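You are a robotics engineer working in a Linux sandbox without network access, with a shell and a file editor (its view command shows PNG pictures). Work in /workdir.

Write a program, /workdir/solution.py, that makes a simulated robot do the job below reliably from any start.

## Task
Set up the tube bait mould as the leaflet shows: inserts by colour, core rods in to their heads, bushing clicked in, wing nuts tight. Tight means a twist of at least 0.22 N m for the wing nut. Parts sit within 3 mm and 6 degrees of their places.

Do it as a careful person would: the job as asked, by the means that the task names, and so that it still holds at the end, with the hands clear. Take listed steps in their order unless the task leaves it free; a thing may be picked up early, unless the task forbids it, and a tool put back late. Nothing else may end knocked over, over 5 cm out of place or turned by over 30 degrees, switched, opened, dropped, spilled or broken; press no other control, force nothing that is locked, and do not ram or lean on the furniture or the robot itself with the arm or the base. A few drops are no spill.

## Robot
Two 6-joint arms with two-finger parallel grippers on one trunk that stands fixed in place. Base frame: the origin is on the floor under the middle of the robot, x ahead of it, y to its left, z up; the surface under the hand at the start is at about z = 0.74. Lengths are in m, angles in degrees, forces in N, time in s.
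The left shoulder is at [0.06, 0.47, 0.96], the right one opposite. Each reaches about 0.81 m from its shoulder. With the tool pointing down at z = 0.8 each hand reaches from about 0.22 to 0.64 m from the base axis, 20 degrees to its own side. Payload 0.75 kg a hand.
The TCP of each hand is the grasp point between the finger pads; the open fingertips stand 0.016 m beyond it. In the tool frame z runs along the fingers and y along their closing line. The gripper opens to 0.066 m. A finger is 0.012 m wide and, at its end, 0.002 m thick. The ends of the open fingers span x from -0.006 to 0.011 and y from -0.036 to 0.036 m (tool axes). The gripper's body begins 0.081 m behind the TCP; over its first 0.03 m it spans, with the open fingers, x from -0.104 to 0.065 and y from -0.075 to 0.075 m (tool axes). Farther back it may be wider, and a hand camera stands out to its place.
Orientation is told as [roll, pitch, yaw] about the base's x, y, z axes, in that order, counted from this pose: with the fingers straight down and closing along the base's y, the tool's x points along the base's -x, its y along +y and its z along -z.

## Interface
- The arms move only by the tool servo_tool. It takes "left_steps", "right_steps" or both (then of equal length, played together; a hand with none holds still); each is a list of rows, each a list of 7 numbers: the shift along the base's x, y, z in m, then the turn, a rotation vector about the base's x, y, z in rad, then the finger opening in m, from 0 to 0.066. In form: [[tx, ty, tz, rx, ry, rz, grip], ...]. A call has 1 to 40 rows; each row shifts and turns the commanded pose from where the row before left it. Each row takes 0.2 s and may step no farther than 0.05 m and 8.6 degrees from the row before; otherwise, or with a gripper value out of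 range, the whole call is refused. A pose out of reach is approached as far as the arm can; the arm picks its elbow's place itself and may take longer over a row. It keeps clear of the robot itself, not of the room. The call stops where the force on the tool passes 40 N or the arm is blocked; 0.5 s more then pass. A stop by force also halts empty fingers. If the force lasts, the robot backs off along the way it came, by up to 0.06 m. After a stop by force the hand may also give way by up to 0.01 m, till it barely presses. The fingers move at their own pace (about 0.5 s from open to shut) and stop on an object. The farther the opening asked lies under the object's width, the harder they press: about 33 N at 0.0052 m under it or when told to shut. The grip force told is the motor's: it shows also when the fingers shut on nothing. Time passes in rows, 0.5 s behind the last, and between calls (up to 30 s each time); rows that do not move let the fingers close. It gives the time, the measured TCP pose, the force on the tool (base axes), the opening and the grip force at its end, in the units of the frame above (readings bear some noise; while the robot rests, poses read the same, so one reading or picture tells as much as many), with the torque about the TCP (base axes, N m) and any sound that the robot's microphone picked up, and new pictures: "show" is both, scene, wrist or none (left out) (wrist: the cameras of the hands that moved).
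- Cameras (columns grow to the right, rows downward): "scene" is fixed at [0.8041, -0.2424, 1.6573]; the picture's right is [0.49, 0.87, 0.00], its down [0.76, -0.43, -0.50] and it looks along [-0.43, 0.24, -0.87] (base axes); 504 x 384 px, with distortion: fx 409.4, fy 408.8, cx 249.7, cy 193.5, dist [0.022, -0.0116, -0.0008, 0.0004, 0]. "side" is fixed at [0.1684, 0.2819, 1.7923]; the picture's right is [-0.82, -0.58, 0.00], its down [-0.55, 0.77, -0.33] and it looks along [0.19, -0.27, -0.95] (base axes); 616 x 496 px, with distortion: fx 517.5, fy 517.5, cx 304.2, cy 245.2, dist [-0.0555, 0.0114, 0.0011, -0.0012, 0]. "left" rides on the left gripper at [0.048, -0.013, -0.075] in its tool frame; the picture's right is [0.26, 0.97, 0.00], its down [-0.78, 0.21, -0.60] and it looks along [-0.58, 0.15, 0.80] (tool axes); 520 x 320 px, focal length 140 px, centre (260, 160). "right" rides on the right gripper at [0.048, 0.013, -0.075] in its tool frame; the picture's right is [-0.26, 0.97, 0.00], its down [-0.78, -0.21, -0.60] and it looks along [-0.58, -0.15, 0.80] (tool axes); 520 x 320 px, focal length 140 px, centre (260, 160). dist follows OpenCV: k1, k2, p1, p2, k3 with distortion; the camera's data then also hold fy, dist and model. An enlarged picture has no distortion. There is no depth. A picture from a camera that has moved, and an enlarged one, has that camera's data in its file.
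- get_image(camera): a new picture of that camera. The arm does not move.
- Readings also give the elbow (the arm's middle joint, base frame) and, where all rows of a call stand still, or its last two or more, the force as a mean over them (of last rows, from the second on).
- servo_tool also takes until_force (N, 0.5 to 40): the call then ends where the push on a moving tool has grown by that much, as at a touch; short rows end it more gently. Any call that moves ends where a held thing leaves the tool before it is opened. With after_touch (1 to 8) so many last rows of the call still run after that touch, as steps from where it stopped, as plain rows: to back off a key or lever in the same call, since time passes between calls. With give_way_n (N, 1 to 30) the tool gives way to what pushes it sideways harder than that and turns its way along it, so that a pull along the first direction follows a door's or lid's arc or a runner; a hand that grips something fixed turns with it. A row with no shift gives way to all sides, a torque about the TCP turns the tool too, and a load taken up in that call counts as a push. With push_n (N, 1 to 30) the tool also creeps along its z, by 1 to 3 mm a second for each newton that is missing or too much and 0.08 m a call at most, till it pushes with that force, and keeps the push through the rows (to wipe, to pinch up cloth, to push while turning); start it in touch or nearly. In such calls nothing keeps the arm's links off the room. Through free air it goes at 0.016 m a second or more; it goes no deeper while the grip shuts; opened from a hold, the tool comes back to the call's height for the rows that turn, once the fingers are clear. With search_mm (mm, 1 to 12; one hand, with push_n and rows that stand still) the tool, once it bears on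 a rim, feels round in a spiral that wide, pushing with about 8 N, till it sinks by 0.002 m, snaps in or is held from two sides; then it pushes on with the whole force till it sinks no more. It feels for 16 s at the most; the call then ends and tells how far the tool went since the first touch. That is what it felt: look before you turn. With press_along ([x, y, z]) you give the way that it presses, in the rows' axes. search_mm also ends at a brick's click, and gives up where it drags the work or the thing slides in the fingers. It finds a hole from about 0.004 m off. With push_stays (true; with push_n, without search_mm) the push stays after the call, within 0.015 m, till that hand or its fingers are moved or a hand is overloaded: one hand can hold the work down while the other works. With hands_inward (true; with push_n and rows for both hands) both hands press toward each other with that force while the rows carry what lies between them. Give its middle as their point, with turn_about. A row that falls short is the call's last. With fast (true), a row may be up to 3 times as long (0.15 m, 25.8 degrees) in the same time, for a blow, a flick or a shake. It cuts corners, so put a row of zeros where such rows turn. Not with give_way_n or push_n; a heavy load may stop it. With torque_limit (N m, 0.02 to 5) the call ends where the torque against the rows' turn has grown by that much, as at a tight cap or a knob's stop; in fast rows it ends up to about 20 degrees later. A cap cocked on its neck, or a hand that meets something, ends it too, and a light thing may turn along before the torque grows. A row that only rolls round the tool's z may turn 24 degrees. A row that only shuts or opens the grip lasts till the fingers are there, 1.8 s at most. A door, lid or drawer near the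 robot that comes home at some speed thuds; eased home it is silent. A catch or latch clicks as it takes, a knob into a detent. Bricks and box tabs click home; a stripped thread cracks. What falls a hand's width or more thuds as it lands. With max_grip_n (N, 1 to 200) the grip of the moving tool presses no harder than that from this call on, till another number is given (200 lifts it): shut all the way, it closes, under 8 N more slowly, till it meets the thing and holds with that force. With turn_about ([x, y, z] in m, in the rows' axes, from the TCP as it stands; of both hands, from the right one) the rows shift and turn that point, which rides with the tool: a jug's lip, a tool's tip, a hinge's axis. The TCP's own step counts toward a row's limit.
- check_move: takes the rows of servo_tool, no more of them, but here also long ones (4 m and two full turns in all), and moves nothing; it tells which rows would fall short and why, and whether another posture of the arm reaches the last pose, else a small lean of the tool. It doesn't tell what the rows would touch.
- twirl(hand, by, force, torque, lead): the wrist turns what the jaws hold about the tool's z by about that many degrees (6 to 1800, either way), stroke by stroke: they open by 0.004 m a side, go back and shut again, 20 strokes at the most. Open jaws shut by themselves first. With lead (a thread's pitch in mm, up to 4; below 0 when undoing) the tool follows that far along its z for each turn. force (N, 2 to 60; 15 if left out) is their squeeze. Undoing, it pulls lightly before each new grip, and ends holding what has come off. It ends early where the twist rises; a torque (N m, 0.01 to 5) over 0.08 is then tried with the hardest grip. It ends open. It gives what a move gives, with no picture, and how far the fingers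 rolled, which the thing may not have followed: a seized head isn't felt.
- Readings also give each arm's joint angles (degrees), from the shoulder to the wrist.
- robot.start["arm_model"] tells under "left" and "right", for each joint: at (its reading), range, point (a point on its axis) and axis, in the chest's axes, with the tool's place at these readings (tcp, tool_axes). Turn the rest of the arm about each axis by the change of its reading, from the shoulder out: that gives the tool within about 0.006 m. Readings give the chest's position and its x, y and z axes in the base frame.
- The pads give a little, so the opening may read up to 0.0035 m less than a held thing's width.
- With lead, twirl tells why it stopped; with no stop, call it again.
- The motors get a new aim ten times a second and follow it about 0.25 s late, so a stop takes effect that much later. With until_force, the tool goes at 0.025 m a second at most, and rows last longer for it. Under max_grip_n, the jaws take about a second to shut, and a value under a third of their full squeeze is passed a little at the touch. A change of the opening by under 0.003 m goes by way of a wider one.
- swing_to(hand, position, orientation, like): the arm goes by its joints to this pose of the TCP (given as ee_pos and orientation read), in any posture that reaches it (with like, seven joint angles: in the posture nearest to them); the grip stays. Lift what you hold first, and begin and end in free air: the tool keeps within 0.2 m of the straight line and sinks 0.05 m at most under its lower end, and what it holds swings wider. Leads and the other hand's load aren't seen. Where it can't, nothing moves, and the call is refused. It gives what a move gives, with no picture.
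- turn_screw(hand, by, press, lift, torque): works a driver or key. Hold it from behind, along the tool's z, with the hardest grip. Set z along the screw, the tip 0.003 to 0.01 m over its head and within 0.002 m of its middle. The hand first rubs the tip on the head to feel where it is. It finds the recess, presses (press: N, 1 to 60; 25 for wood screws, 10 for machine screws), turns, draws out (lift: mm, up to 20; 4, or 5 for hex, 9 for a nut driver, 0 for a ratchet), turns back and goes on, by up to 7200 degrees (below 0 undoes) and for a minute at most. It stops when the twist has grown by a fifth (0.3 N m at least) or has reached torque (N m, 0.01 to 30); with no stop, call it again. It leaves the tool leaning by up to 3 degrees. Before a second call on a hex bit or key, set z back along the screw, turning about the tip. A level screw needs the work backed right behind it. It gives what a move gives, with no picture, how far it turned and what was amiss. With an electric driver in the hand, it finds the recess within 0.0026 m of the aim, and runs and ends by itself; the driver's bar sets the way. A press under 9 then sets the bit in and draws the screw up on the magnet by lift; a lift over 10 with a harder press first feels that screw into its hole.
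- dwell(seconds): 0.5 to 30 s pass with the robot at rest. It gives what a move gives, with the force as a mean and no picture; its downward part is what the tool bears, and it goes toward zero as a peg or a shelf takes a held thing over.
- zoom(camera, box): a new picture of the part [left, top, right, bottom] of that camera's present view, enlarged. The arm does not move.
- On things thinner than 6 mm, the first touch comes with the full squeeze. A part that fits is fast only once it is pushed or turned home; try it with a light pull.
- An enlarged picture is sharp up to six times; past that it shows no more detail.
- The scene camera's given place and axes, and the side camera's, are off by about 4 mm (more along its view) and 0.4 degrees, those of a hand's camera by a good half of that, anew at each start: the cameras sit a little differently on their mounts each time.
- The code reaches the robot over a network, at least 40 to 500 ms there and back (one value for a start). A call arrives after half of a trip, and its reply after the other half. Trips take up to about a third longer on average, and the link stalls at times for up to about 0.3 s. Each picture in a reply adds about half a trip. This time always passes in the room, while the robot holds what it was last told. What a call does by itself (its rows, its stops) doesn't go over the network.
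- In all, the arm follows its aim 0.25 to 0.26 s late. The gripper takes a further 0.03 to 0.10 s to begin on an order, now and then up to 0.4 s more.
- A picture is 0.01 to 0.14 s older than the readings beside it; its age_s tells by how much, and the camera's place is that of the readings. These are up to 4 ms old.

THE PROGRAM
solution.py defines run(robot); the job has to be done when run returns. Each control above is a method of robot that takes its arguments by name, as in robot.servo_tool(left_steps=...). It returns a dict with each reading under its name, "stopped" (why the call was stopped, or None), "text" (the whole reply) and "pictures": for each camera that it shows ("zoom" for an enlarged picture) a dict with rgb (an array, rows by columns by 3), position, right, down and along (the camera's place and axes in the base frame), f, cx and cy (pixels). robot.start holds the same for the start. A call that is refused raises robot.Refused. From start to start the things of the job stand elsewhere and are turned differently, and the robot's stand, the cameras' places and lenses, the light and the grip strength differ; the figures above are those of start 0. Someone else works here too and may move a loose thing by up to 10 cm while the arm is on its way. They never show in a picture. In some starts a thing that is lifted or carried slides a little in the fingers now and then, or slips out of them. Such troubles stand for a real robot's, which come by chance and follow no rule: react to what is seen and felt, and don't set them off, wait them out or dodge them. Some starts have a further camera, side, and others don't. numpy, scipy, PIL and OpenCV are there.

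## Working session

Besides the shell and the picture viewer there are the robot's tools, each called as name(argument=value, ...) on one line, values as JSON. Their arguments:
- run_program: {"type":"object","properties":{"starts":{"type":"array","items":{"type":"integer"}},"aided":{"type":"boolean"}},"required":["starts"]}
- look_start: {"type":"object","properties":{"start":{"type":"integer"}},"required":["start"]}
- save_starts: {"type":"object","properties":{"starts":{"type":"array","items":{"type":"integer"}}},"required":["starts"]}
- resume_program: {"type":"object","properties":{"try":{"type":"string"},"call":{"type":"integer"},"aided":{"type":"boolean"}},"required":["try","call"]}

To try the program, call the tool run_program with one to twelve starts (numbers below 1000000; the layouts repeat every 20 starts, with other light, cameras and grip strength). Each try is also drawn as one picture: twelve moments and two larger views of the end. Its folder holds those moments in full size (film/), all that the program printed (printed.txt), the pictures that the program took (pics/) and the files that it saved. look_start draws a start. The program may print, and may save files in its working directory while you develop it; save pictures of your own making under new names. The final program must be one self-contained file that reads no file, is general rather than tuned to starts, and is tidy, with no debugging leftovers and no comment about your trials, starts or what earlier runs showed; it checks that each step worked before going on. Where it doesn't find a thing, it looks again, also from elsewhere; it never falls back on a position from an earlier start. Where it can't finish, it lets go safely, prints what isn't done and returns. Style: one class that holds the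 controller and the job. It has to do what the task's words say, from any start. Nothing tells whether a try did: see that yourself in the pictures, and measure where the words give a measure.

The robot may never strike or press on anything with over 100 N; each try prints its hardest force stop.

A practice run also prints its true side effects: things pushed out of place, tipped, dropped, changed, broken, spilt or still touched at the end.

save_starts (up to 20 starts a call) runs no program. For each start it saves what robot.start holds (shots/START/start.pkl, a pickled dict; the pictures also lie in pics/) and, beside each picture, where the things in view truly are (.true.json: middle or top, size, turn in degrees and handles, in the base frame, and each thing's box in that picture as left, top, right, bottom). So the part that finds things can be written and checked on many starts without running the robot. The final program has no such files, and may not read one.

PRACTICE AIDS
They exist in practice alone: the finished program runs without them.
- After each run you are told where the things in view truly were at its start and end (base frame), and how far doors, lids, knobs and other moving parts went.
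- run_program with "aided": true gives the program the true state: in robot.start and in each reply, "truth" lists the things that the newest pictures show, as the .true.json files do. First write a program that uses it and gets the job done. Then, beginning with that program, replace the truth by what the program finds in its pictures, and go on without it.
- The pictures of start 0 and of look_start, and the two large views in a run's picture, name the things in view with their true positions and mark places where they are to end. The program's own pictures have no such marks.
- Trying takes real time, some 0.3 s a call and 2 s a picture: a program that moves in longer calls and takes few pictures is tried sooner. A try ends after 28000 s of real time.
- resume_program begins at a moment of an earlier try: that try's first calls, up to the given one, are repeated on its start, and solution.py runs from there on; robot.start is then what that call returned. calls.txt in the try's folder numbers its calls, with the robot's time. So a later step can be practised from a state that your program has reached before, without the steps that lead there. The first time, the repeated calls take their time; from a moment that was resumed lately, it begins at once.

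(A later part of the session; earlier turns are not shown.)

```bash
cd /workdir; cat src/40_motion.py src/50_seeing.py
```

```text
class MouldSetter:
    """The controller of both arms, and the job."""

    def __init__(self, robot):
        self.robot, self.reply, self.sounds = robot, robot.start, ""
        self.arms = [make_arm(robot.start, hand) for hand in HANDS]
        self.errors, self.doubt = np.zeros(34), np.zeros((34, 34))
        self.fingers = [finger_shape(side) for side in (-1, 1)]
        self.hand, self.rough_hand = hand_points(4 * MM), hand_points(12 * MM)
        self.kinds = part_kinds()
        self.steps = leaflet(self.kinds)
        self.mould, self.landmark, self.things = None, self.kinds["mould"], []
        self.mat_level, self.mat = TABLE_LEVEL + MAT_HEIGHT * MM, None
        self.bare = np.zeros(GROUND.shape[:2], np.uint8)
        self.sighted, self.mishaps, self.mould_misses = [], 0, 0
        self.random = np.random.default_rng(0)

    # ------------------------------------------------------------ where the hands truly are

    def tool(self, arm, q=None):
        errors = self.errors[arm.slot]
        return arm.fix @ shifted(forward(arm, (arm.q if q is None else q) + errors[:6])[0], errors[12:])

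    def joints(self, arm, poses):
        errors = self.errors[arm.slot]
        return solve(arm, shifted(inverse(arm.fix) @ poses, -errors[12:])) - errors[:6]

    def mount(self, arm):
        return twisted(arm.camera, self.errors[arm.slot][6:12])

    def forget(self, arm):
        """Starts the estimate of an arm's errors anew: joint offsets, the camera's mount, the shoulder's place."""
        self.errors[arm.slot] = self.doubt[arm.slot] = self.doubt[:, arm.slot] = 0
        self.doubt[arm.slot, arm.slot] = spread(*[DEG] * 3, *[3 * DEG] * 3, *[2.5 * MM] * 3, *[0.25 * DEG] * 3,
                                                *[3 * MM] * 3)
        arm.fix = frame()

    # ------------------------------------------------------------ moving

    def listen(self, reply):
        self.sounds += "".join(row for row in reply["text"].splitlines() if row.startswith("heard"))
        return reply

    def take(self, reply):
        self.reply = self.listen(reply)
        for arm in self.arms:
            arm.q, arm.width = solve(arm, read_tool(reply, arm.name)), reply[f"{arm.name}_width"]
            if arm.load:
                arm.load.pose = self.tool(arm) @ arm.load.held

    def drive(self, arm, path, free=True, **options):
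        """Follows joint angles row by row, with the aim leading by friction and sag. Gives why it stopped."""
        start = before = arm.q
        aims = [arm.aim]
        for q in path:
            arm.direction = np.clip(arm.direction + (q - before) / (0.04 * DEG), -1, 1)
            aims.append(q + (arm.lead * lead_terms(arm, q, arm.direction)).sum(1))
            before = q
        poses = forward(arm, np.array(aims))[0]
        rows = []
        for last, pose in zip(poses, poses[1:]):
            step = difference(pose, last)
            count = int(max(norm(step[:3]) / 0.049, norm(step[3:]) / (8.5 * DEG))) + 1
            rows += [[*map(float, step / count), float(arm.grip)]] * count
        arm.aim, arm.parked = aims[-1], False
        for first in range(0, len(rows), 40):
            self.take(self.robot.servo_tool(**{f"{arm.name}_steps": rows[first:first + 40]}, **options))
            if self.reply["stopped"] or "out of reach" in self.reply["text"]:
                self.relax(arm)
                arm.astray = True
                return self.reply["stopped"] or "out of reach"
        if free and not arm.astray:
            learn_lead(arm, arm.q - start)
        return None

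    def relax(self, arm):
        """Notes the aim at which each joint is in the middle of its friction."""
        arm.direction = np.zeros(6)
        arm.aim = arm.q + (arm.lead * lead_terms(arm, arm.q, arm.direction)).sum(1)

    def renew_aim(self, arm):
        """In free air: gives the commanded pose a known value again, as is needed after a stop."""
        self.relax(arm)
        pose = forward(arm, arm.aim)[0]
        angles = Rotation.from_matrix(pose[:3, :3] @ TOOL_DOWN).as_euler("xyz", degrees=True)
        self.take(self.robot.swing_to(hand=arm.name, position=pose[:3, 3].tolist(), orientation=angles.tolist()))
        arm.astray = False

    def follow(self, arm, poses, free=True):
        """Drives through tool poses; a stop or a lost part is an error."""
        stopped = self.drive(arm, self.joints(arm, poses), free)
        if arm.load and arm.width < 2 * MM:
            name = self.unload(arm).kind.name
            raise RuntimeError(f"the {name} left the fingers")
        if stopped:
            raise RuntimeError(f"the {arm.name} arm stopped: {stopped}")

    def glide(self, arm, pose, step=0.012, free=True):
        self.follow(arm, blend(self.tool(arm), pose, step), free)

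    def settle(self, arm, pose, tolerance, tries=3):
        """Glides to a pose, and again while the soft joints leave the tool off it. Gives what is left."""
        for _ in range(tries):
            self.glide(arm, pose, 0.008)
            miss = difference(pose, self.tool(arm))[:3]
            if norm(miss * (1, 1, 0.4)) < tolerance:
                break
        return norm(miss)

    def set_grip(self, arm, width):
        """Moves the fingers while the arm stays put."""
        before = arm.aim
        self.relax(arm)
        step = difference(forward(arm, arm.aim)[0], forward(arm, before)[0])
        rows = [[*map(float, step / 2), arm.grip]] * 2 + [[0.0] * 6 + [float(np.clip(width, 0, FULL_OPEN))]]
        arm.grip = rows[-1][-1]
        self.take(self.robot.servo_tool(**{f"{arm.name}_steps": rows}))

    def unload(self, arm):
        thing, arm.load, arm.weight = arm.load, None, 0.0
        thing.sure = False
        return thing

    def withdraw(self, arm, height=0.035):
        self.glide(arm, above(self.tool(arm), height), 0.01, free=False)

    def travel(self, arm, pose, opening=None):
        """Goes to a pose by the joints, raised wherever the hand or its load would come near something."""
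        for other in self.arms:
            if other is not arm and not other.parked:
                self.park(other)
        if opening is not None:
            arm.grip = float(opening)
        self.fly(arm, pose)

    def park(self, arm):
        self.fly(arm, frame((0.3, arm.shoulder[1], 1.0), tool_axes(0)))
        arm.parked = True

    def fly(self, arm, pose):
        arm.fix = frame()
        relief = self.relief(0.02, arm.load, lowest=self.mat_level + 0.03)
        if arm.astray:
            lift = 0.01 - self.gaps(self.tool(arm)[None], arm.width, [relief], self.hand_and_load(arm))[0, 0]
            if lift > 0.003:
                self.glide(arm, shifted(self.tool(arm), min(lift, 0.08) * Z), free=False)
            self.renew_aim(arm)
        start, change = self.tool(arm), self.joints(arm, pose) - arm.q
        marks = self.tool(arm, arm.q + np.linspace(0, 1, 11)[:, None] * change)
        length = np.abs([difference(b, a) for a, b in zip(marks, marks[1:])]).sum(0)
        count = int(1.5 * max(norm(length[:3]) / 0.04, norm(length[3:]) / (8 * DEG))) + 3
        way = self.tool(arm, arm.q + (1 - np.cos(np.linspace(0, np.pi, count)))[:, None] / 2 * change)
        needed = way[:, 2, 3] + 0.01 - self.gaps(way, max(arm.width, arm.grip), [relief],
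                                                 self.hand_and_load(arm))[0]
        way[:, 2, 3] = np.maximum(way[:, 2, 3], np.minimum(maximum_filter1d(needed, 5), way[:, 2, 3] + 0.1))
        self.follow(arm, np.vstack([blend(start, way[0], 0.02), way[1:-1], blend(way[-1], pose, 0.015)]))

    # ------------------------------------------------------------ looking

    def aim_shot(self, arm, shot, subject=None):
        """Gives a shot the camera's true pose and all that may hide the subject."""
        tool = self.tool(arm)
        shot.pose = tool @ self.mount(arm)
        shot.covers = [(model, tool @ frame(side * arm.width / 2 * Y), 0.7 * MM)
                       for side, model in zip((-1, 1), self.fingers)]
        if arm.load:
            arm.load.pose = tool @ arm.load.held
        for thing in self.things:
            if thing is not subject:
                margin = 2.0 if thing is arm.load else -0.5 if thing.kind.large else 0.3
                shot.covers.append((thing.kind.shape, thing.pose, margin * MM))
        return shot

    def look(self, arm, points, margin, subject=None):
        """An enlarged picture of these points from the hand's camera."""
        view = self.aim_shot(arm, arm.view)
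        size, rim = view.size, margin * view.f / norm(np.mean(points, 0) - view.pose[:3, 3])
        uv = np.clip(pixels(view, points), 0, size)
        half = size / 2 * np.clip(((np.ptp(uv, axis=0) + 2 * rim) / size).max(), 1 / 6, 1)
        middle = np.clip((uv.min(0) + uv.max(0)) / 2, half, size - half)
        box = [int(round(v)) for v in (*(middle - half), *(middle + half))]
        shot = make_shot(self.listen(self.robot.zoom(camera=arm.name, box=box))["pictures"]["zoom"])
        arm.q = solve(arm, shot.pose @ inverse(arm.camera))
        return self.aim_shot(arm, shot, subject)

    def look_at(self, arm, thing, margin):
        return self.look(arm, carry(thing.pose, thing.kind.shape.corners), margin, thing)

    def viewpoints(self, arm, point, distances):
        """Tool poses from which the camera sees a point past the fingers, its lines of sight, and their costs."""
        yaw, lean, distance = lattice(np.arange(0, 360, 15) * DEG, np.arange(-35, 46, 10) * DEG, distances).T
        axes = tool_axes(yaw, lean)
        sights = axes @ unit(Z - 0.15 * X)
        poses = frame(point - distance[:, None] * sights - axes @ arm.camera[:3, 3], axes)
        costs = strain(self.joints(arm, poses)) + 25 * (distance - min(distances))
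        relief = self.relief(0.02, lowest=self.mat_level + 0.025)
        costs[self.gaps(poses, arm.width, [relief], self.rough_hand)[0] < 0.005] = np.inf
        return poses, sights, costs

    def visit(self, arm, point, distance, slant, unlike=(), subject=None):
        """Brings the camera to see a point at about that slant from upright, and not along the given sights."""
        poses, sights, costs = self.viewpoints(arm, point, distance + np.array([0, 0.02, 0.05, 0.1]))
        costs += ((np.arccos(-sights[:, 2]) - slant) / (15 * DEG)) ** 2
        costs += 0.4 * np.linalg.norm(self.joints(arm, poses) - arm.q, axis=1)
        for sight in unlike:
            costs += np.clip(40 - np.arccos(np.clip(sights @ sight, -1, 1)) / DEG, 0, None) ** 2 / 50
        for k in np.argsort(costs)[:40] if subject else ():
            arm.view.pose = poses[k] @ arm.camera
            arm.view.covers = self.aim_shot(arm, Record(), subject).covers[2:]
            costs[k] -= 4 * in_view(arm.view, carry(subject.pose, subject.kind.points)).mean()
        self.travel(arm, poses[cheapest(costs, "no place to look from")])
        return sights[costs.argmin()]

    def nearest_arm(self, point):
        return min(self.arms, key=lambda arm: norm(point - arm.shoulder) + 0.1 * arm.parked)

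    # ------------------------------------------------------------ calibrating on the mould

    def see_mould(self, arm, centre):
        """Fits the mould in a picture and corrects the arm's errors by it (a Kalman step).

        What the errors do not explain is kept as a fix for this posture. Gives the shot, or None if it failed.
        """
        arm.fix = frame()
        mould, model = self.mould, self.landmark.shape
        subject = next(thing for thing in self.things if thing.kind is self.landmark)
        shot = self.look(arm, carry(mould.pose, model.corners), 0.004 + 2 * np.sqrt(self.doubt[30, 30]), subject)
        _, places, axes = forward(arm, arm.q + self.errors[arm.slot][:6])
        tool = self.tool(arm)[:3, :3].T
        effects = np.zeros((34, 6))
        effects[arm.slot] = -np.block([[np.cross(axes, centre - places), axes], [tool, 0 * tool],
                                       [np.cross(tool, centre - shot.pose[:3, 3]), tool], [np.eye(3), 0 * tool]])
        effects[30:] = np.vstack([np.eye(6)[:3], np.r_[np.cross(Z, centre - mould.pose[:3, 3]), Z]])
        for slid in (0.15, 4):
            prior = self.doubt + spread(*[0] * 30, slid * MM, slid * MM, 0, slid * 0.4 * DEG)
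            covariance = effects.T @ prior @ effects
            covariance += 0.01 * np.diag(np.diag(covariance)) + doubt(0.5, 0.5, 0.2, 0.2)
            found, stiffness = match(shot, model, mould.pose, covariance, centre), np.linalg.inv(covariance)
            if found.score > 0.45 and found.count > 60 and found.twist @ stiffness @ found.twist < 40:
                break
        else:
            return None
        seen = inverse(shot.pose) @ found.pose
        gain = prior @ effects @ stiffness
        change = gain @ found.twist
        self.errors += change
        self.doubt = prior - gain @ (covariance - np.linalg.inv(stiffness + found.information)) @ gain.T
        self.place_mould(twisted(mould.pose, np.r_[change[30:33], 0, 0, change[33]]))
        arm.fix = mould.pose @ inverse(self.aim_shot(arm, shot).pose @ seen)
        shot.surprise = norm(found.twist[:3]) + 0.05 * norm(found.twist[3:])
        return self.aim_shot(arm, shot, subject)

    def place_mould(self, pose):
        self.mat_level = pose[2, 3] - MOULD_HEIGHT * MM
        for thing in self.things:
            if thing.local is not None:
                thing.pose = pose @ thing.local

    def find_mould(self):
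        """Seeks the mould, or its lid once that is on, and takes its place as a first estimate."""
        best = None
        for sighting in self.scan([self.landmark], np.array([0.45, 0, 0])):
            if best is None or sighting.score > best.score:
                best = sighting
            if best.score > 0.75:
                break
        if best is None or best.score < 0.55:
            raise RuntimeError("the mould was not found")
        if self.mould is None:
            self.mould = Record(kind=self.landmark, pose=None, local=frame())
            self.things.append(self.mould)
        place = np.r_[best.pose[:2, 3], self.mat_level + MOULD_HEIGHT * MM]
        self.place_mould(frame(place, about(2, heading(best.pose[:3, 0]))))
        self.doubt[30:] = self.doubt[:, 30:] = 0
        self.doubt[30:, 30:] = spread(15 * MM, 15 * MM, 2 * MM, 4 * DEG)

    def calibrate(self, arm):
        """Looks at the mould from unlike postures until a picture holds no surprise."""
        self.forget(arm)
        postures, agreed = [], 0
        for count in range(10):
            centre = self.mould.pose[:3, 3]
            poses, _, costs = self.viewpoints(arm, centre, (0.16, 0.19) if postures else (0.24, 0.28))
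            angles = self.joints(arm, poses)
            costs[poses[:, 0, 3] > centre[0] + 0.03] = np.inf
            if postures:
                costs -= 2 * np.min([np.linalg.norm(angles - q, axis=1) for q in postures], 0)
            else:
                costs += 2 * np.abs(poses[:, 0, 1]) + 0.3 * np.abs(angles[:, 5]) + self.random.random(len(costs)) / 2
            self.travel(arm, poses[cheapest(costs, "no place to see the mould from")])
            postures.append(arm.q)
            shot = self.see_mould(arm, centre)
            if shot:
                self.note_colours(arm, shot)
                agreed += 1
                if agreed >= 5 and shot.surprise < 2.5 * MM:
                    return True
            elif count + 1 - agreed > agreed:
                break
        return False

    def note_colours(self, arm, shot):
        """Reads the mat's colour round the mould, and the dots that tell which insert goes where."""
        round_about = carry(self.mould.pose, np.vstack([ring((0, y, -MOULD_HEIGHT), 80, 8) for y in (-50, 50)])[:, :3])
        shot.covers.append((self.mould.kind.shape, self.mould.pose, -0.3 * MM))
        if arm.mat_tint is None:
            arm.mat_tint = np.median(tints(shot, round_about[in_view(shot, round_about)]), 0)
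        for step in self.steps:
            if step.kind.name == "insert" and self.mat is None:
                y = step.seat[1, 3] / MM
                dots = np.vstack([ring((POCKET_X, y, -POCKET_DEPTH), 4), ring((-50, y, -17), 1.5, 1, Y, Z)])
                dots = carry(self.mould.pose, dots[:, :3])
                dots = dots[in_view(shot, dots)]
                step.tints += list(tints(shot, dots)) if len(dots) else []
```

```bash
cd /workdir; cat src/55_finding.py src/60_planning.py
```

```text
    # ------------------------------------------------------------ finding things

    def scan(self, kinds, near, reach=1.0):
        """Looks over the table cell by cell, beginning near a point, and yields what may be of these kinds."""
        shift = self.random.uniform(-0.01, 0.01)
        cells = lattice(np.arange(0.27, 0.7, CELL) + shift, np.arange(-0.48, 0.6, CELL) + shift, [self.mat_level])
        cells = cells[np.linalg.norm((cells - near)[:, :2], axis=1) < reach]
        square = lattice((-0.5, 0, 0.5), (-0.5, 0, 0.5), [0]) * CELL
        while len(cells):
            first = cells[np.linalg.norm(cells - near, axis=1).argmin()]
            point = cells[np.linalg.norm(cells - first, axis=1) < 2.5 * CELL].mean(0)
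            arm = self.nearest_arm(point)
            self.visit(arm, point, 0.27, self.random.uniform(0, 15) * DEG)
            view = self.aim_shot(arm, arm.view)
            view.covers = view.covers[:2]
            seen = np.array([angle(view.pose[:3, 3] - cell, Z) < 36 * DEG and in_view(view, cell + 1.3 * square).all()
                             for cell in cells])
            seen[np.linalg.norm(cells - point, axis=1).argmin()] |= not seen.any()
            found = []
            for kind in [kind for kind in kinds if kind.large]:
                wide = self.look(arm, point + 8 * square, 0)
                rough = [thing for cell in cells[seen] for thing in self.sightings(wide, kind, cell, 1)]
                for thing in sorted(rough, key=lambda thing: -thing.score)[:2]:
                    found += self.sightings(self.look_at(arm, thing, 0.02), kind, middle_of(thing), 2, 0.03)
            small = [kind for kind in kinds if not kind.large]
            for cell in cells[seen] if small else ():
                tile = self.look(arm, cell + square, 0.03)
                found += [thing for kind in small for thing in self.sightings(tile, kind, cell, 3)]
                if self.mat is None:
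                    self.note_ground(arm, tile, cell)
            cells = cells[~seen]
            yield from sorted(found, key=lambda thing: -thing.score)

    def sightings(self, shot, kind, point, count, side=CELL):
        """The things most like that kind in a square of the table, or on the mould if that stands there."""
        shot.covers = shot.covers[:2]
        steps = np.arange(-side / 2, side / 2 + kind.slack, kind.slack)
        levels, found = [self.mat_level], []
        if self.mat is not None and self.near_mould(point):
            levels.append(self.mould.pose[2, 3] + LID_HEIGHT * MM * (self.landmark is not self.mould.kind))
        for rank, level in lattice(range(len(kind.rests)), levels):
            for _, pose in guesses([shot], kind.shape, shifted(kind.rests[int(rank)], np.r_[point[:2], level]),
                                   lattice(steps, steps, [0]), kind.slack, count, 0 if kind.large else 0.02):
                fitted = fit([shot], kind.shape, pose, doubt(6, 6, 3 if kind.large else 1, 6),
                             coarse=1.5 * kind.slack * scale_of(shot, pose), fine=1.0)
                if fitted.score > 0.3:
                    found.append(Record(kind=kind, pose=fitted.pose, score=fitted.score - 0.05 * (rank > 0), local=None,
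                                        tint=tint_of(shot, kind.shape, fitted.pose), sure=False))
        return found

    def note_ground(self, arm, shot, cell):
        """Marks where a cell of the table shows bare mat."""
        near = np.abs(GROUND - cell[:2]).max(2) < CELL / 2 + 2 * MM
        points = np.c_[GROUND[near], np.full(near.sum(), self.mat_level)]
        alike = np.linalg.norm(tints(shot, points) - arm.mat_tint, axis=1) < 0.1
        self.bare[near] = np.where(in_view(shot, points), alike, self.bare[near])

    def near_mould(self, point):
        return (np.abs(carry(inverse(self.mould.pose), point)[:2]) < (0.09, 0.14)).all()

    def examine(self, thing):
        """Fixes a thing's pose from two close views, in whatever way it lies. Tells whether it is there."""
        kind, model, shots, sights = thing.kind, thing.kind.shape, [], []
        arm = self.nearest_arm(middle_of(thing))
        for slant in (25 * DEG, 40 * DEG):
            sights.append(self.visit(arm, middle_of(thing), 0.11 + model.radius, slant, sights, thing))
            if self.near_mould(middle_of(thing)):
                self.see_mould(arm, middle_of(thing))
            shots.append(self.look_at(arm, thing, 0.022))
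        best = agree(shots, model, thing.pose, doubt(3, 4, 4, 6))
        for tumbled, slack, reach, enough in ((False, 1.2 * kind.slack, 20, 0.8), (True, 1.6 * kind.slack, 8, 0.72)):
            if best.score < enough:
                axes = (tumbles(kind) if tumbled else np.vstack(kind.rests))[:, :3, :3]
                steps = np.arange(-reach, reach + 1) * slack
                for _, pose in guesses(shots, model, frame(middle_of(thing) - axes @ model.middle, axes),
                                       lattice(steps, steps, steps[np.abs(steps) < 0.02]), slack, 8):
                    found = agree(shots, model, pose, doubt(3, 3, 8, 8))
                    if found.score > best.score + 0.02:
                        best = found
        thing.score, thing.sure = best.score, best.score > kind.proof
        if thing.sure:
            thing.pose, thing.tint = best.pose, np.mean([tint_of(shot, model, best.pose) for shot in shots], 0)
        return thing.sure

    def is_taken(self, thing):
        """Whether the room that a sighting needs is filled by a thing that is known already."""
        points = carry(thing.pose, thing.kind.points)
        return any(inside(other.kind.shape, carry(inverse(other.pose), points),
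                          -MM if other.kind.large else 4 * MM).mean() > 0.3 for other in self.things)

    def suits(self, thing, step):
        """Whether a thing is of the step's kind and, if the mould shows a colour for it, of that colour."""
        if thing.kind is not step.kind or not step.tints:
            return thing.kind is step.kind
        dots = [other for other in self.steps if other.tints]
        nearest = min(dots, key=lambda other: angle(np.median(other.tints, 0), thing.tint))
        return nearest is step and norm(thing.tint) > 0.4 * norm(np.median(step.tints, 0))

    def find(self, step, near=None):
        """Gives the step its part: one sighted before, one near the place where it was lost, or any on the table."""
        middle = self.mould.pose[:3, 3]
        sources = [self.sighted if near is None else self.scan([step.kind], near, 0.17),
                   self.scan([step.kind], middle if near is None else near), self.scan([step.kind], middle)]
        for source, least in zip(sources, (0.55, 0.55, 0.45)):
            doubtful = []
            for thing in source:
                if thing.score > least and self.suits(thing, step):
                    doubtful.append(thing)
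                    if thing.score > 0.75 and self.adopt(doubtful.pop(), step):
                        return
            doubtful = [thing for thing in doubtful if not self.is_taken(thing)]
            if any(self.adopt(thing, step) for thing in sorted(doubtful, key=lambda thing: -thing.score)[:10]):
                return
        raise LookupError(f"no {step.kind.name} was found")

    def adopt(self, thing, step):
        if self.is_taken(thing) or not self.examine(thing) or self.is_taken(thing) or not self.suits(thing, step):
            return False
        step.thing = thing
        self.things.append(thing)
        return True

    def take_stock(self):
        """Maps the mat and finds every part, the larger first, so that no piece of one is taken for a small one."""
        kinds = sorted({step.kind.name: step.kind for step in self.steps}.values(), key=lambda kind: -kind.shape.radius)
        self.sighted = sorted(self.scan(kinds, np.array([0.45, -0.5, 0])), key=lambda thing: -thing.score)
        _, labels, sizes, _ = cv2.connectedComponentsWithStats(self.bare, connectivity=4)
        self.bare = (labels == 1 + sizes[1:, cv2.CC_STAT_AREA].argmax()).astype(np.uint8)
        self.mat = cv2.boxPoints(cv2.minAreaRect(GROUND[self.bare > 0].astype(np.float32))).astype(float)
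        for kind in kinds:
            steps = [step for step in self.steps if step.kind is kind]
            for step in steps:
                self.find(step)
            if not steps[0].tints:
                things = sorted((step.thing for step in steps), key=lambda thing: thing.pose[1, 3])
                for step, thing in zip(sorted(steps, key=lambda step: (self.mould.pose @ step.seat)[1, 3]), things):
                    step.thing = thing

    # ------------------------------------------------------------ room for the hands

    def relief(self, margin, without=None, lowest=0.0, clutter=False):
        """A map of heights, a cell for each mm, with everything on the table grown sideways by the margin.

        With clutter, whatever is not bare mat counts as an obstacle too, except round the thing that is left out.
        """
        heights = np.full((900, 1800), max(lowest, self.mat_level - MAT_HEIGHT * MM), np.float32)
        bodies = [lattice((-0.1, 0.19), (-1, 1), [0.835])]
        if self.mat is not None:
            bodies.append(np.c_[self.mat, np.full(4, self.mat_level)])
            bodies += [lattice((self.mat[:, 0].max() + 0.04 + rise / 3, 1), (-1, 1), [self.mat_level + rise + 0.04])
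                       for rise in np.arange(0, 0.25, 0.04)]
        if clutter:
            sides = ConvexHull(self.mat).equations
            points = GROUND[(self.bare == 0) & (GROUND @ sides[:, :2].T + sides[:, 2] < -0.008).all(2)]
            points = points[np.linalg.norm(points - middle_of(without)[:2], axis=1) > without.kind.shape.radius + 0.02]
            bodies += list(np.c_[points, np.full(len(points), self.mat_level + 0.022)][:, None])
        bodies += [carry(thing.pose, body) for thing in self.things if thing is not without
                   for body in thing.kind.shape.bodies]
        for body in sorted(bodies, key=lambda body: body[:, 2].max()):
            top = float(body[:, 2].max())
            if top > lowest:
                outline = cv2.convexHull(np.round((body[:, 1::-1] + (0.9, 0)) / MM * 8).astype(np.int32))
                cv2.fillConvexPoly(heights, outline, top, shift=3)
                cv2.polylines(heights, [outline], True, top, max(1, round(2 * margin / MM)), shift=3)
        return heights

    def reliefs(self, thing):
        return [self.relief(margin * MM, thing, clutter=margin > 2) for margin in (1, 4, 9)]

    def hand_and_load(self, arm):
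        if not arm.load:
            return self.hand
        points = carry(arm.load.held, arm.load.kind.points)
        return np.vstack([self.hand, np.c_[points, np.zeros(len(points))]])

    def gaps(self, poses, openings, reliefs, points):
        """For each map and each tool pose, the height of the hand's lowest point above the map."""
        half = np.broadcast_to(openings, len(poses))[:, None, None] / 2
        matrices = np.concatenate([poses[:, :3, :3], half * poses[:, :3, 1:2], poses[:, :3, 3:]], 2).astype(np.float32)
        columns = np.c_[points, np.ones(len(points))].T.astype(np.float32)
        gaps = np.zeros((len(reliefs), len(poses)))
        for k in range(0, len(poses), 400):
            x, y, z = (matrices[k:k + 400] @ columns).swapaxes(0, 1)
            cells = (x / MM + 0.5).clip(0, 899).astype(int) * 1800 + (y / MM + 900.5).clip(0, 1799).astype(int)
            gaps[:, k:k + 400] = [(z - relief.take(cells)).min(1) for relief in reliefs]
        return gaps

    # ------------------------------------------------------------ choosing grips

    def efforts(self, poses, openings, reliefs, hand):
        """For each arm, what tool poses cost in lean, a grazing view, awkward joints and lack of room."""
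        layout, openings = poses.shape[:-2], np.broadcast_to(openings, poses.shape[:-2]).ravel()
        poses = poses.reshape(-1, 4, 4)
        lean, tilt = np.arccos(-poses[:, 2, 2].clip(-1, 1)), np.arcsin(np.abs(poses[:, 2, 1]).clip(0, 1))
        slant = np.arccos((poses[:, 2, :3] @ (0.5, 0, -0.866)).clip(-1, 1))
        costs = np.tile((lean / (35 * DEG)) ** 2 + (tilt / (12 * DEG)) ** 2 + (slant / DEG - 55).clip(0) ** 2 / 300, (2, 1))
        costs[:, (lean > 62 * DEG) | (tilt > 55 * DEG * np.cos(lean) ** 4 + 10 * DEG)] = np.inf
        for arm, row in zip(self.arms, costs):
            for rise in (0, 0.05):
                able = np.isfinite(row)
                row[able] += strain(self.joints(arm, shifted(poses[able], rise * Z)))
        able = np.isfinite(costs).any(0)
        close, near, wide = self.gaps(poses[able], openings[able], reliefs, hand) / MM
        costs[:, able] += np.where(close < -1.5, np.inf, 0.3 * (3 - close).clip(0) ** 2 + 1.5 * (near < 0) + 0.7 * (wide < 0))
        return (costs + min(self.mishaps, 3) * self.random.random(costs.shape)).reshape(2, *layout)

    def free_room(self):
        """How far each point of the ground is from anything but bare mat."""
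        free = self.bare.copy()
        for thing in self.things:
            if not thing.kind.large and not any(arm.load is thing for arm in self.arms):
                free[np.linalg.norm(GROUND - middle_of(thing)[:2], axis=2) < thing.kind.shape.radius] = 0
        return cv2.distanceTransform(free, cv2.DIST_L2, 5) * norm(GROUND[0, 1] - GROUND[0, 0])

    def layings(self, kind):
        """Poses in which a part can be laid on bare mat within reach of both arms, and what each costs."""
        spare = self.free_room() - kind.shape.radius
        reach = np.max([np.linalg.norm(GROUND - arm.shoulder[:2], axis=2) for arm in self.arms], 0)
        costs = np.where(spare > 0.004, 10 * (reach - 0.56).clip(0) + 40 * (0.025 - spare).clip(0) + 0.5 * reach, np.inf)
        poses, prices = [], []
        for _ in range(7):
            spot = np.unravel_index(costs.argmin(), costs.shape)
            for rank, rests in enumerate(kind.rests if np.isfinite(costs[spot]) else ()):
                rests = shifted(rests[::max(1, len(rests) // 12)], np.r_[GROUND[spot], self.mat_level])
                poses += list(rests)
                prices += [3 + 2 * (rank > 0) + 40 * max(0, 0.025 - spare[spot])] * len(rests)
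            costs[np.linalg.norm(GROUND - GROUND[spot], axis=2) < 0.05] = np.inf
        return np.reshape(poses, (-1, 4, 4)), np.array(prices)

    def plan(self, step):
        """Finds the cheapest way to the seat, which may lay the part down to take it anew, and gives its next move.

        A move is an arm, the part's pose (None for the seat), the symmetry to use, and for a pick the grip.
        """
        thing, kind = step.thing, step.kind
        holder = next((k for k, arm in enumerate(self.arms) if arm.load), None)
        holds, widths, costs = kind.grips.poses, kind.grips.widths, kind.grips.costs
        if holder is not None:
            holds, widths, costs = np.r_[holds, [inverse(thing.held)]], np.r_[widths, thing.width], np.r_[costs, np.inf]
        reliefs = self.reliefs(thing)

        def table(pose, turns, play, hand):
            return self.efforts((pose @ turns)[:, None] @ holds, widths + play, reliefs, hand)

        seating = np.max([table(self.mould.pose @ step.seat @ stop, kind.fits, 4 * MM, self.hand)
                          for stop in kind.course], 0)
        places, prices = self.layings(kind)
        laying = np.zeros((2, len(places), len(holds)))
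        for k, place in enumerate(places):
            laying[:, k] = table(place, kind.symmetries, FINGER_PLAY, self.rough_hand).min(1)
        onward = seating.min(1)
        for _ in range(3):
            detours = laying + (prices + (laying + (costs + onward)[:, None]).min((0, 2)))[:, None]
            onward = np.minimum(onward, detours.min(1, initial=np.inf))
        if holder is None:
            picking = table(levelled(kind, thing.pose), kind.symmetries, FINGER_PLAY, self.hand)
            side, turned, grip = cheapest(picking + (costs + onward)[:, None], f"no way to take the {kind.name}")
            return Record(arm=self.arms[side], hold=kind.symmetries[turned] @ holds[grip], width=widths[grip])
        direct = seating[holder, :, -1] + 100 * (thing.tries >= 2 and len(places) > 0)
        if direct.min() <= detours[holder, :, -1].min(initial=np.inf):
            return Record(arm=self.arms[holder], place=None, turned=kind.fits[cheapest(direct, "the seat is out of reach")])
        place = places[detours[holder, :, -1].argmin()]
        turned = table(place, kind.symmetries, FINGER_PLAY, self.rough_hand)[holder, :, -1].argmin()
        return Record(arm=self.arms[holder], place=place @ kind.symmetries[turned])
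```

```bash
cd /workdir; cat src/70_handling.py src/80_job.py
```

```text
    # ------------------------------------------------------------ handling parts

    def pick(self, thing, move):
        arm, kind = move.arm, thing.kind
        self.travel(arm, above(levelled(kind, thing.pose) @ move.hold, 0.035), move.width + FINGER_PLAY)
        found = match(self.look_at(arm, thing, 0.012), kind.shape, thing.pose, doubt(3, 1.5, 1.5, 4), middle_of(thing))
        thing.sure = False
        if found.score < 0.5 or norm(found.twist[:3]) > 0.01:
            raise RuntimeError(f"the {kind.name} is not where it was")
        thing.pose = levelled(kind, found.pose)
        goal = thing.pose @ move.hold
        self.settle(arm, above(goal, 0.018), 2 * MM, 2)
        if self.settle(arm, goal, 1.1 * MM) > 4 * MM:
            raise RuntimeError(f"the fingers do not get round the {kind.name}")
        self.set_grip(arm, 0)
        if abs(arm.width + 1.2 * MM - move.width) > 3 * MM:
            raise RuntimeError(f"the fingers missed the {kind.name}")
        miss = (inverse(self.tool(arm)) @ goal)[:3, 3] * (1, 0, 1)
        thing.held, thing.width, thing.tries, thing.local = frame(miss) @ inverse(move.hold), move.width, 0, None
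        arm.load, arm.weight = thing, kind.weight
        self.lift(arm)

    def lift(self, arm):
        """Raises the load, gently at first; what does not come along is let go."""
        before = self.tool(arm)
        for height in (0.008, 0.012):
            self.glide(arm, above(before, height), 0.004, free=False)
            if self.tool(arm)[2, 3] > before[2, 3] + 3.5 * MM:
                self.withdraw(arm, 0.03)
                return self.see_load(arm)
        self.glide(arm, before, free=False)
        raise RuntimeError(f"the {self.release(arm, FINGER_PLAY).kind.name} is stuck")

    def see_load(self, arm):
        """Measures how the part sits in the fingers; it may have slid or swung between them."""
        thing, model = arm.load, arm.load.kind.shape
        shot = self.look_at(arm, thing, 0.012)
        tool = self.tool(arm)
        pinch, axes = carry(tool, (0, 0, 0.012)), np.kron(np.eye(2), tool[:3, :3])
        best = fit([shot], model, thing.pose, doubt(1.5, 1.5, 1.5, 1.5), centre=pinch, coarse=8)
        poses = np.array([twisted(thing.pose, np.r_[0, 0, 0, k * DEG * tool[:3, 1]], pinch) for k in range(-60, 61, 4)])
        steps = np.arange(-12, 13) * MM
        loose = axes @ spread(3 * MM, MM, 3 * MM, 3 * DEG, 8 * DEG, 3 * DEG) @ axes.T
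        for _, pose in guesses([shot], model, poses, lattice(steps, [0], steps) @ tool[:3, :3].T, MM, 3, 4 * MM):
            found = fit([shot], model, pose, loose, centre=pinch, coarse=8)
            if found.score > best.score + 0.05:
                best = found
        if best.score < 0.35:
            thing.tries += 1
            raise RuntimeError(f"the {thing.kind.name} is not seen in the fingers")
        thing.pose, thing.held = best.pose, inverse(tool) @ best.pose

    def release(self, arm, play):
        thing = self.unload(arm)
        self.set_grip(arm, thing.width + play)
        return thing

    def lay_down(self, arm, place):
        """Sets the load on the mat, after a look that the spot is still bare."""
        thing = arm.load
        self.travel(arm, shifted(place, 0.03 * Z) @ inverse(thing.held))
        spot = carry(place, thing.kind.shape.middle)
        self.note_ground(arm, self.look(arm, spot[None], 0.7 * CELL), spot)
        if self.bare[np.linalg.norm(GROUND - spot[:2], axis=2) < thing.kind.shape.radius].mean() < 0.8:
            raise RuntimeError("the spot is not free")
        self.see_load(arm)
        if angle(thing.pose[:3, 2], place[:3, 2]) > 15 * DEG:
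            raise RuntimeError(f"the {thing.kind.name} has swung in the fingers")
        self.settle(arm, shifted(place, 4 * MM * Z) @ inverse(thing.held), 1.5 * MM, 2)
        self.glide(arm, shifted(place, -2.5 * MM * Z) @ inverse(thing.held), 3 * MM, free=False)
        self.release(arm, FINGER_PLAY)
        self.withdraw(arm)

    def register(self, arm, point):
        """Sees the mould from where the hand is, as is needed before any fine move at it."""
        if not self.see_mould(arm, point):
            self.mould_misses += 1
            raise RuntimeError("the mould is not seen where it was")
        self.mould_misses = 0

    def seat(self, arm, step, turned):
        """Lines the load up over its seat, sinks it in and takes it along the rest of its course."""
        thing, kind = arm.load, step.kind
        thing.tries += 1

        def goal(stop, shift):
            return shifted(self.mould.pose @ step.seat @ stop @ turned, shift) @ inverse(thing.held)

        first, point = kind.course[0], (self.mould.pose @ step.seat)[:3, 3]
        rim = (kind.entry - (step.seat @ first - step.seat)[2, 3]) * Z
        aside = 0.14 * kind.large * np.sign(arm.shoulder[1]) * Y
        self.travel(arm, goal(first, rim + 0.025 * Z + aside))
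        self.register(arm, point)
        if kind.large:
            self.glide(arm, goal(first, rim + 0.025 * Z))
        for height, tolerance in ((0.008, 1.5 * MM), (0.003, 0.5 * MM)):
            before = thing.held
            self.see_load(arm)
            if norm(difference(thing.held, before)[3:]) > 15 * DEG:
                raise RuntimeError(f"the {kind.name} has swung in the fingers")
            self.settle(arm, goal(first, rim + height * Z), tolerance, 4)
            if height > 0.005 and not kind.large:
                self.register(arm, point)
        self.sink(arm, goal(first, 0 * Z))
        for stop in kind.course[1:]:
            self.glide(arm, goal(stop, 2.5 * MM * kind.inward - MM * Z), 2 * MM, free=False)
        self.release(arm, 4 * MM)
        self.withdraw(arm)

    def sink(self, arm, goal):
        """Lowers the tool to a pose with light pushes, circling wider and wider while the load is held up."""
        centre, radius = arm.load.pose[:3, 3], 0.0
        for _ in range(14):
            left = self.tool(arm)[2, 3] - goal[2, 3]
            depth = max(left - 4.5 * MM, -2 * MM)
            phases = np.linspace(0, 4 * np.pi, 25 if radius else 3)
            self.follow(arm, np.array([twisted(goal, np.r_[r * np.cos(a), r * np.sin(a), depth, 0, 0,
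                                                           6 * r * np.sin(1.5 * a)], centre)
                                       for a, r in zip(phases, radius * np.sin(phases / 4) ** 0.5)]), free=False)
            now = self.tool(arm)[2, 3] - goal[2, 3]
            if now < 1.3 * MM:
                return
            if now > left - 1.3 * MM:
                radius += 0.8 * MM
            if radius > 4.2 * MM:
                break
        if now > 3 * MM:
            raise RuntimeError(f"the {arm.load.kind.name} does not go in")

    def press_home(self, step):
        """Pushes a part the rest of the way with the fingertips."""
        thing, kind = step.thing, step.kind
        step.presses += 1
        ways = (step.seat @ kind.symmetries[:24])[:, None] @ kind.presses.poses
        costs = self.efforts(self.mould.pose @ ways, kind.presses.widths, self.reliefs(thing), self.hand)
        side, turned, way = cheapest(costs + [[[arm.parked]] for arm in self.arms], f"no way to press the {kind.name}")
        arm, proud = self.arms[side], max(0.0, -self.misfit(step)[:3] @ kind.inward)

        def goal(depth):
            return self.mould.pose @ shifted(ways[turned, way], depth * kind.inward)

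        self.travel(arm, shifted(goal(-proud - 4 * MM), 0.02 * Z), kind.presses.widths[way])
        self.register(arm, middle_of(thing))
        self.settle(arm, goal(-proud - 4 * MM), 0.7 * MM)
        thing.sure, self.sounds = False, ""
        for depth in np.arange(3 * MM - proud, (5 + 3 * step.presses) * MM, 3 * MM):
            self.glide(arm, goal(depth), 2 * MM, free=False)
            short = (goal(depth) - self.tool(arm))[:3, 3] @ kind.inward
            if "snap" in self.sounds or short > (2 + 3 * step.presses) * MM:
                break
        step.snapped |= "snap" in self.sounds
        self.glide(arm, goal(-proud - 3 * MM), 4 * MM, free=False)
        self.withdraw(arm, 0.025)

    # ------------------------------------------------------------ wing nuts

    def spanner(self, arm, nut, lean):
        """The open fingers astride the nut's hub, leaning away from the shoulder and turned back as far as they go."""
        point = carry(nut.pose, 7.5 * MM * Z)
        along = unit(unit((point - arm.shoulder) * (1, 1, 0)) * np.tan(lean) - Z)
        across = unit(np.cross(along, nut.pose[:3, 0]))
        axes = np.c_[np.cross(across, along), across, along] @ spins(2)[:, :3, :3]
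        poses = frame(point - axes @ SPANNER_POINT, axes)
        rolls = self.joints(arm, poses)[:, 5]
        return poses[np.where(rolls > -SPANNER_ROLL, rolls, np.inf).argmin()]

    def see_wings(self, arm, step):
        """Finds how far the nut has turned and sunk on its stud."""
        nut, seat = step.thing, self.mould.pose @ step.seat
        prior = frame(np.r_[seat[:2, 3], nut.pose[2, 3] - 0.3 * MM])
        shot = self.look(arm, carry(prior, lattice((-21, 21), (-21, 21), (0, 22)) * MM), 3 * MM, nut)
        best = max((fit([shot], nut.kind.shape, prior @ spin, doubt(0.7, 1, 0.3, 10), coarse=12) for spin in spins(24)[:12]),
                   key=lambda found: found.score)
        if best.score < 0.5:
            nut.sure = False
            raise RuntimeError("the wing nut is not on its stud")
        nut.pose = best.pose

    def roll(self, arm, start, angles, **options):
        """Rolls the tool about its z through the spanner's point. Gives the angle reached and why it stopped."""
        poses = start @ frame(SPANNER_POINT) @ frame(axes=about(2, np.asarray(angles))) @ frame(-SPANNER_POINT)
        stopped = self.drive(arm, self.joints(arm, poses), False, **options)
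        return arm.q[5] - self.joints(arm, start)[5], stopped

    def twist(self, arm):
        return -np.array(self.reply[f"{arm.name}_ft_torque"]) @ self.tool(arm)[:3, 2]

    def tighten(self, step):
        """Spins the nut down with the open fingers as a spanner, stroke by stroke, and then tightens it."""
        nut, leans = step.thing, np.arange(0, 31, 2) * DEG
        angles = np.array([[self.joints(arm, shifted(self.spanner(arm, nut, lean), np.outer((0, 0.04), Z)))
                            for lean in leans] for arm in self.arms])
        side, lean = cheapest(strain(angles * (1, 1, 1, 1, 1, 0)).sum(2) + (leans / (15 * DEG)) ** 2,
                              "the wing nut is out of reach")
        arm, lean = self.arms[side], leans[lean]
        self.travel(arm, shifted(self.spanner(arm, nut, lean), 0.035 * Z), SPANNER_OPENING)
        for _ in range(24):
            self.register(arm, nut.pose[:3, 3])
            self.see_wings(arm, step)
            start = self.spanner(arm, nut, lean)
            self.swing_over(arm, shifted(start, 0.022 * Z))
            if self.settle(arm, start, 0.9 * MM) > 3 * MM:
                raise RuntimeError("the fingers do not get round the wing nut")
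            low = (inverse(self.mould.pose) @ nut.pose)[2, 3] < NUT_TIGHT + 2 * MM
            end = SPANNER_ROLL - self.joints(arm, start)[5]
            reached, stopped = self.roll(arm, start, np.arange(end, 0, -(5 if low else 8) * DEG)[::-1], torque_limit=0.3)
            tight = bool(stopped) and low and self.wrench(arm, start, reached)
            self.roll(arm, self.tool(arm), -np.array([6, 12, 18, 24]) * DEG)
            self.drive(arm, self.joints(arm, blend(self.tool(arm), shifted(self.tool(arm), 0.035 * Z))), False)
            if arm.astray:
                self.renew_aim(arm)
            if tight:
                return
        raise RuntimeError("the wing nut does not come tight")

    def swing_over(self, arm, pose):
        """A short move in free air that may roll the wrist a long way."""
        start, change = arm.q, self.joints(arm, pose) - arm.q
        count = int(abs(change[5]) / (8 * DEG)) + 3
        shares = np.linspace(0, 1, count)[1:, None]
        self.follow(arm, self.tool(arm, start + change * np.c_[np.repeat(shares ** 6, 5, 1), shares]))

    def wrench(self, arm, start, reached):
        """Turns on in small steps until the twist is well over what the leaflet asks. Tells whether it got there."""
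        start = frame(self.tool(arm)[:3, 3], start[:3, :3])
        for more in np.arange(1.5, 19, 1.5) * DEG:
            if self.joints(arm, start)[5] + reached + more > JOINT_HIGH[5]:
                break
            self.roll(arm, start, [reached + more] * 2)
            if self.twist(arm) > TIGHT_TWIST:
                return True
        return False

    # ------------------------------------------------------------ the job

    def misfit(self, step):
        """The twist from a part's seat to where it is, in the mould's frame."""
        local = inverse(self.mould.pose) @ step.thing.pose
        seats = step.seat @ step.kind.fits
        miss = difference(local, seats[(seats[:, :3, :3] * local[:3, :3]).sum((1, 2)).argmax()])
        if len(step.kind.fits) > 2:
            miss[3:] -= step.seat[:3, 2] * (miss[3:] @ step.seat[:3, 2])
        return miss

    def advance(self, step):
        """Does the one next thing that the step needs."""
        thing, kind = step.thing, step.kind
        if any(arm.load for arm in self.arms):
            move = self.plan(step)
            if move.place is None:
                return self.seat(move.arm, step, move.turned)
            return self.lay_down(move.arm, move.place)
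        if not thing.sure and not self.examine(thing):
            self.things = [other for other in self.things if other is not thing]
            return self.find(step, middle_of(thing))
        miss = self.misfit(step)
        proud, aside, tilt = -miss[:3] @ kind.inward, norm(np.cross(miss[:3], kind.inward)), norm(miss[3:])
        if aside > 2.5 * MM or tilt > 8 * DEG or proud > kind.entry + 3 * MM:
            return self.pick(thing, self.plan(step))
        if kind.name == "wing nut":
            self.tighten(step)
        elif kind.presses and step.presses < 3 and (proud > 1.2 * MM or kind.name == "bushing" and not step.snapped):
            return self.press_home(step)
        elif proud > 2.2 * MM or tilt > 4.5 * DEG:
            step.presses = 0
            return self.pick(thing, self.plan(step))
        step.done, thing.local = True, inverse(self.mould.pose) @ thing.pose
        if kind.large:
            thing.local, self.landmark = step.seat, kind
            self.place_mould(self.mould.pose)
        return None

    def recover(self):
        """Frees the hands after a mishap, and seeks the mould anew if it keeps being missed."""
        for arm in [arm for arm in self.arms if not arm.parked]:
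            if arm.load and arm.width < arm.load.width - 5 * MM:
                self.unload(arm)
            if arm.load:
                self.lift(arm)
            else:
                if arm.grip == 0:
                    self.set_grip(arm, arm.width + 6 * MM)
                self.withdraw(arm)
        if self.mould_misses >= 2:
            self.mould_misses = 0
            self.get_bearings()

    def get_bearings(self):
        self.find_mould()
        for arm in self.arms:
            if not self.calibrate(arm):
                raise RuntimeError(f"the {arm.name} arm does not get its bearings on the mould")

    def insist(self, action, is_done, patience):
        """Repeats an action until its aim is reached, recovering from what goes wrong on the way."""
        self.mishaps, troubled = 0, False
        for _ in range(patience):
            try:
                if troubled:
                    troubled = False
                    self.recover()
                elif is_done():
                    return
                action()
            except (RuntimeError, self.robot.Refused) as trouble:
                print(f"Trying again: {trouble}.")
                self.mishaps, troubled = self.mishaps + 1, True
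        raise LookupError("too much went wrong")

    def run(self):
        try:
            self.insist(self.get_bearings, lambda: all(arm.mat_tint is not None for arm in self.arms), 4)
            self.insist(self.take_stock, lambda: all(step.thing for step in self.steps), 3)
            for step in self.steps:
                self.insist(lambda: self.advance(step), lambda: step.done, 36)
        except LookupError as trouble:
            print(f"Giving up: {trouble}.")
        for arm in self.arms:
            self.park(arm)
        missing = [step.kind.name for step in self.steps if not step.done]
        print(f"Not done: {', '.join(missing)}." if missing else "The mould is set up.")


def run(robot):
    MouldSetter(robot).run()
```

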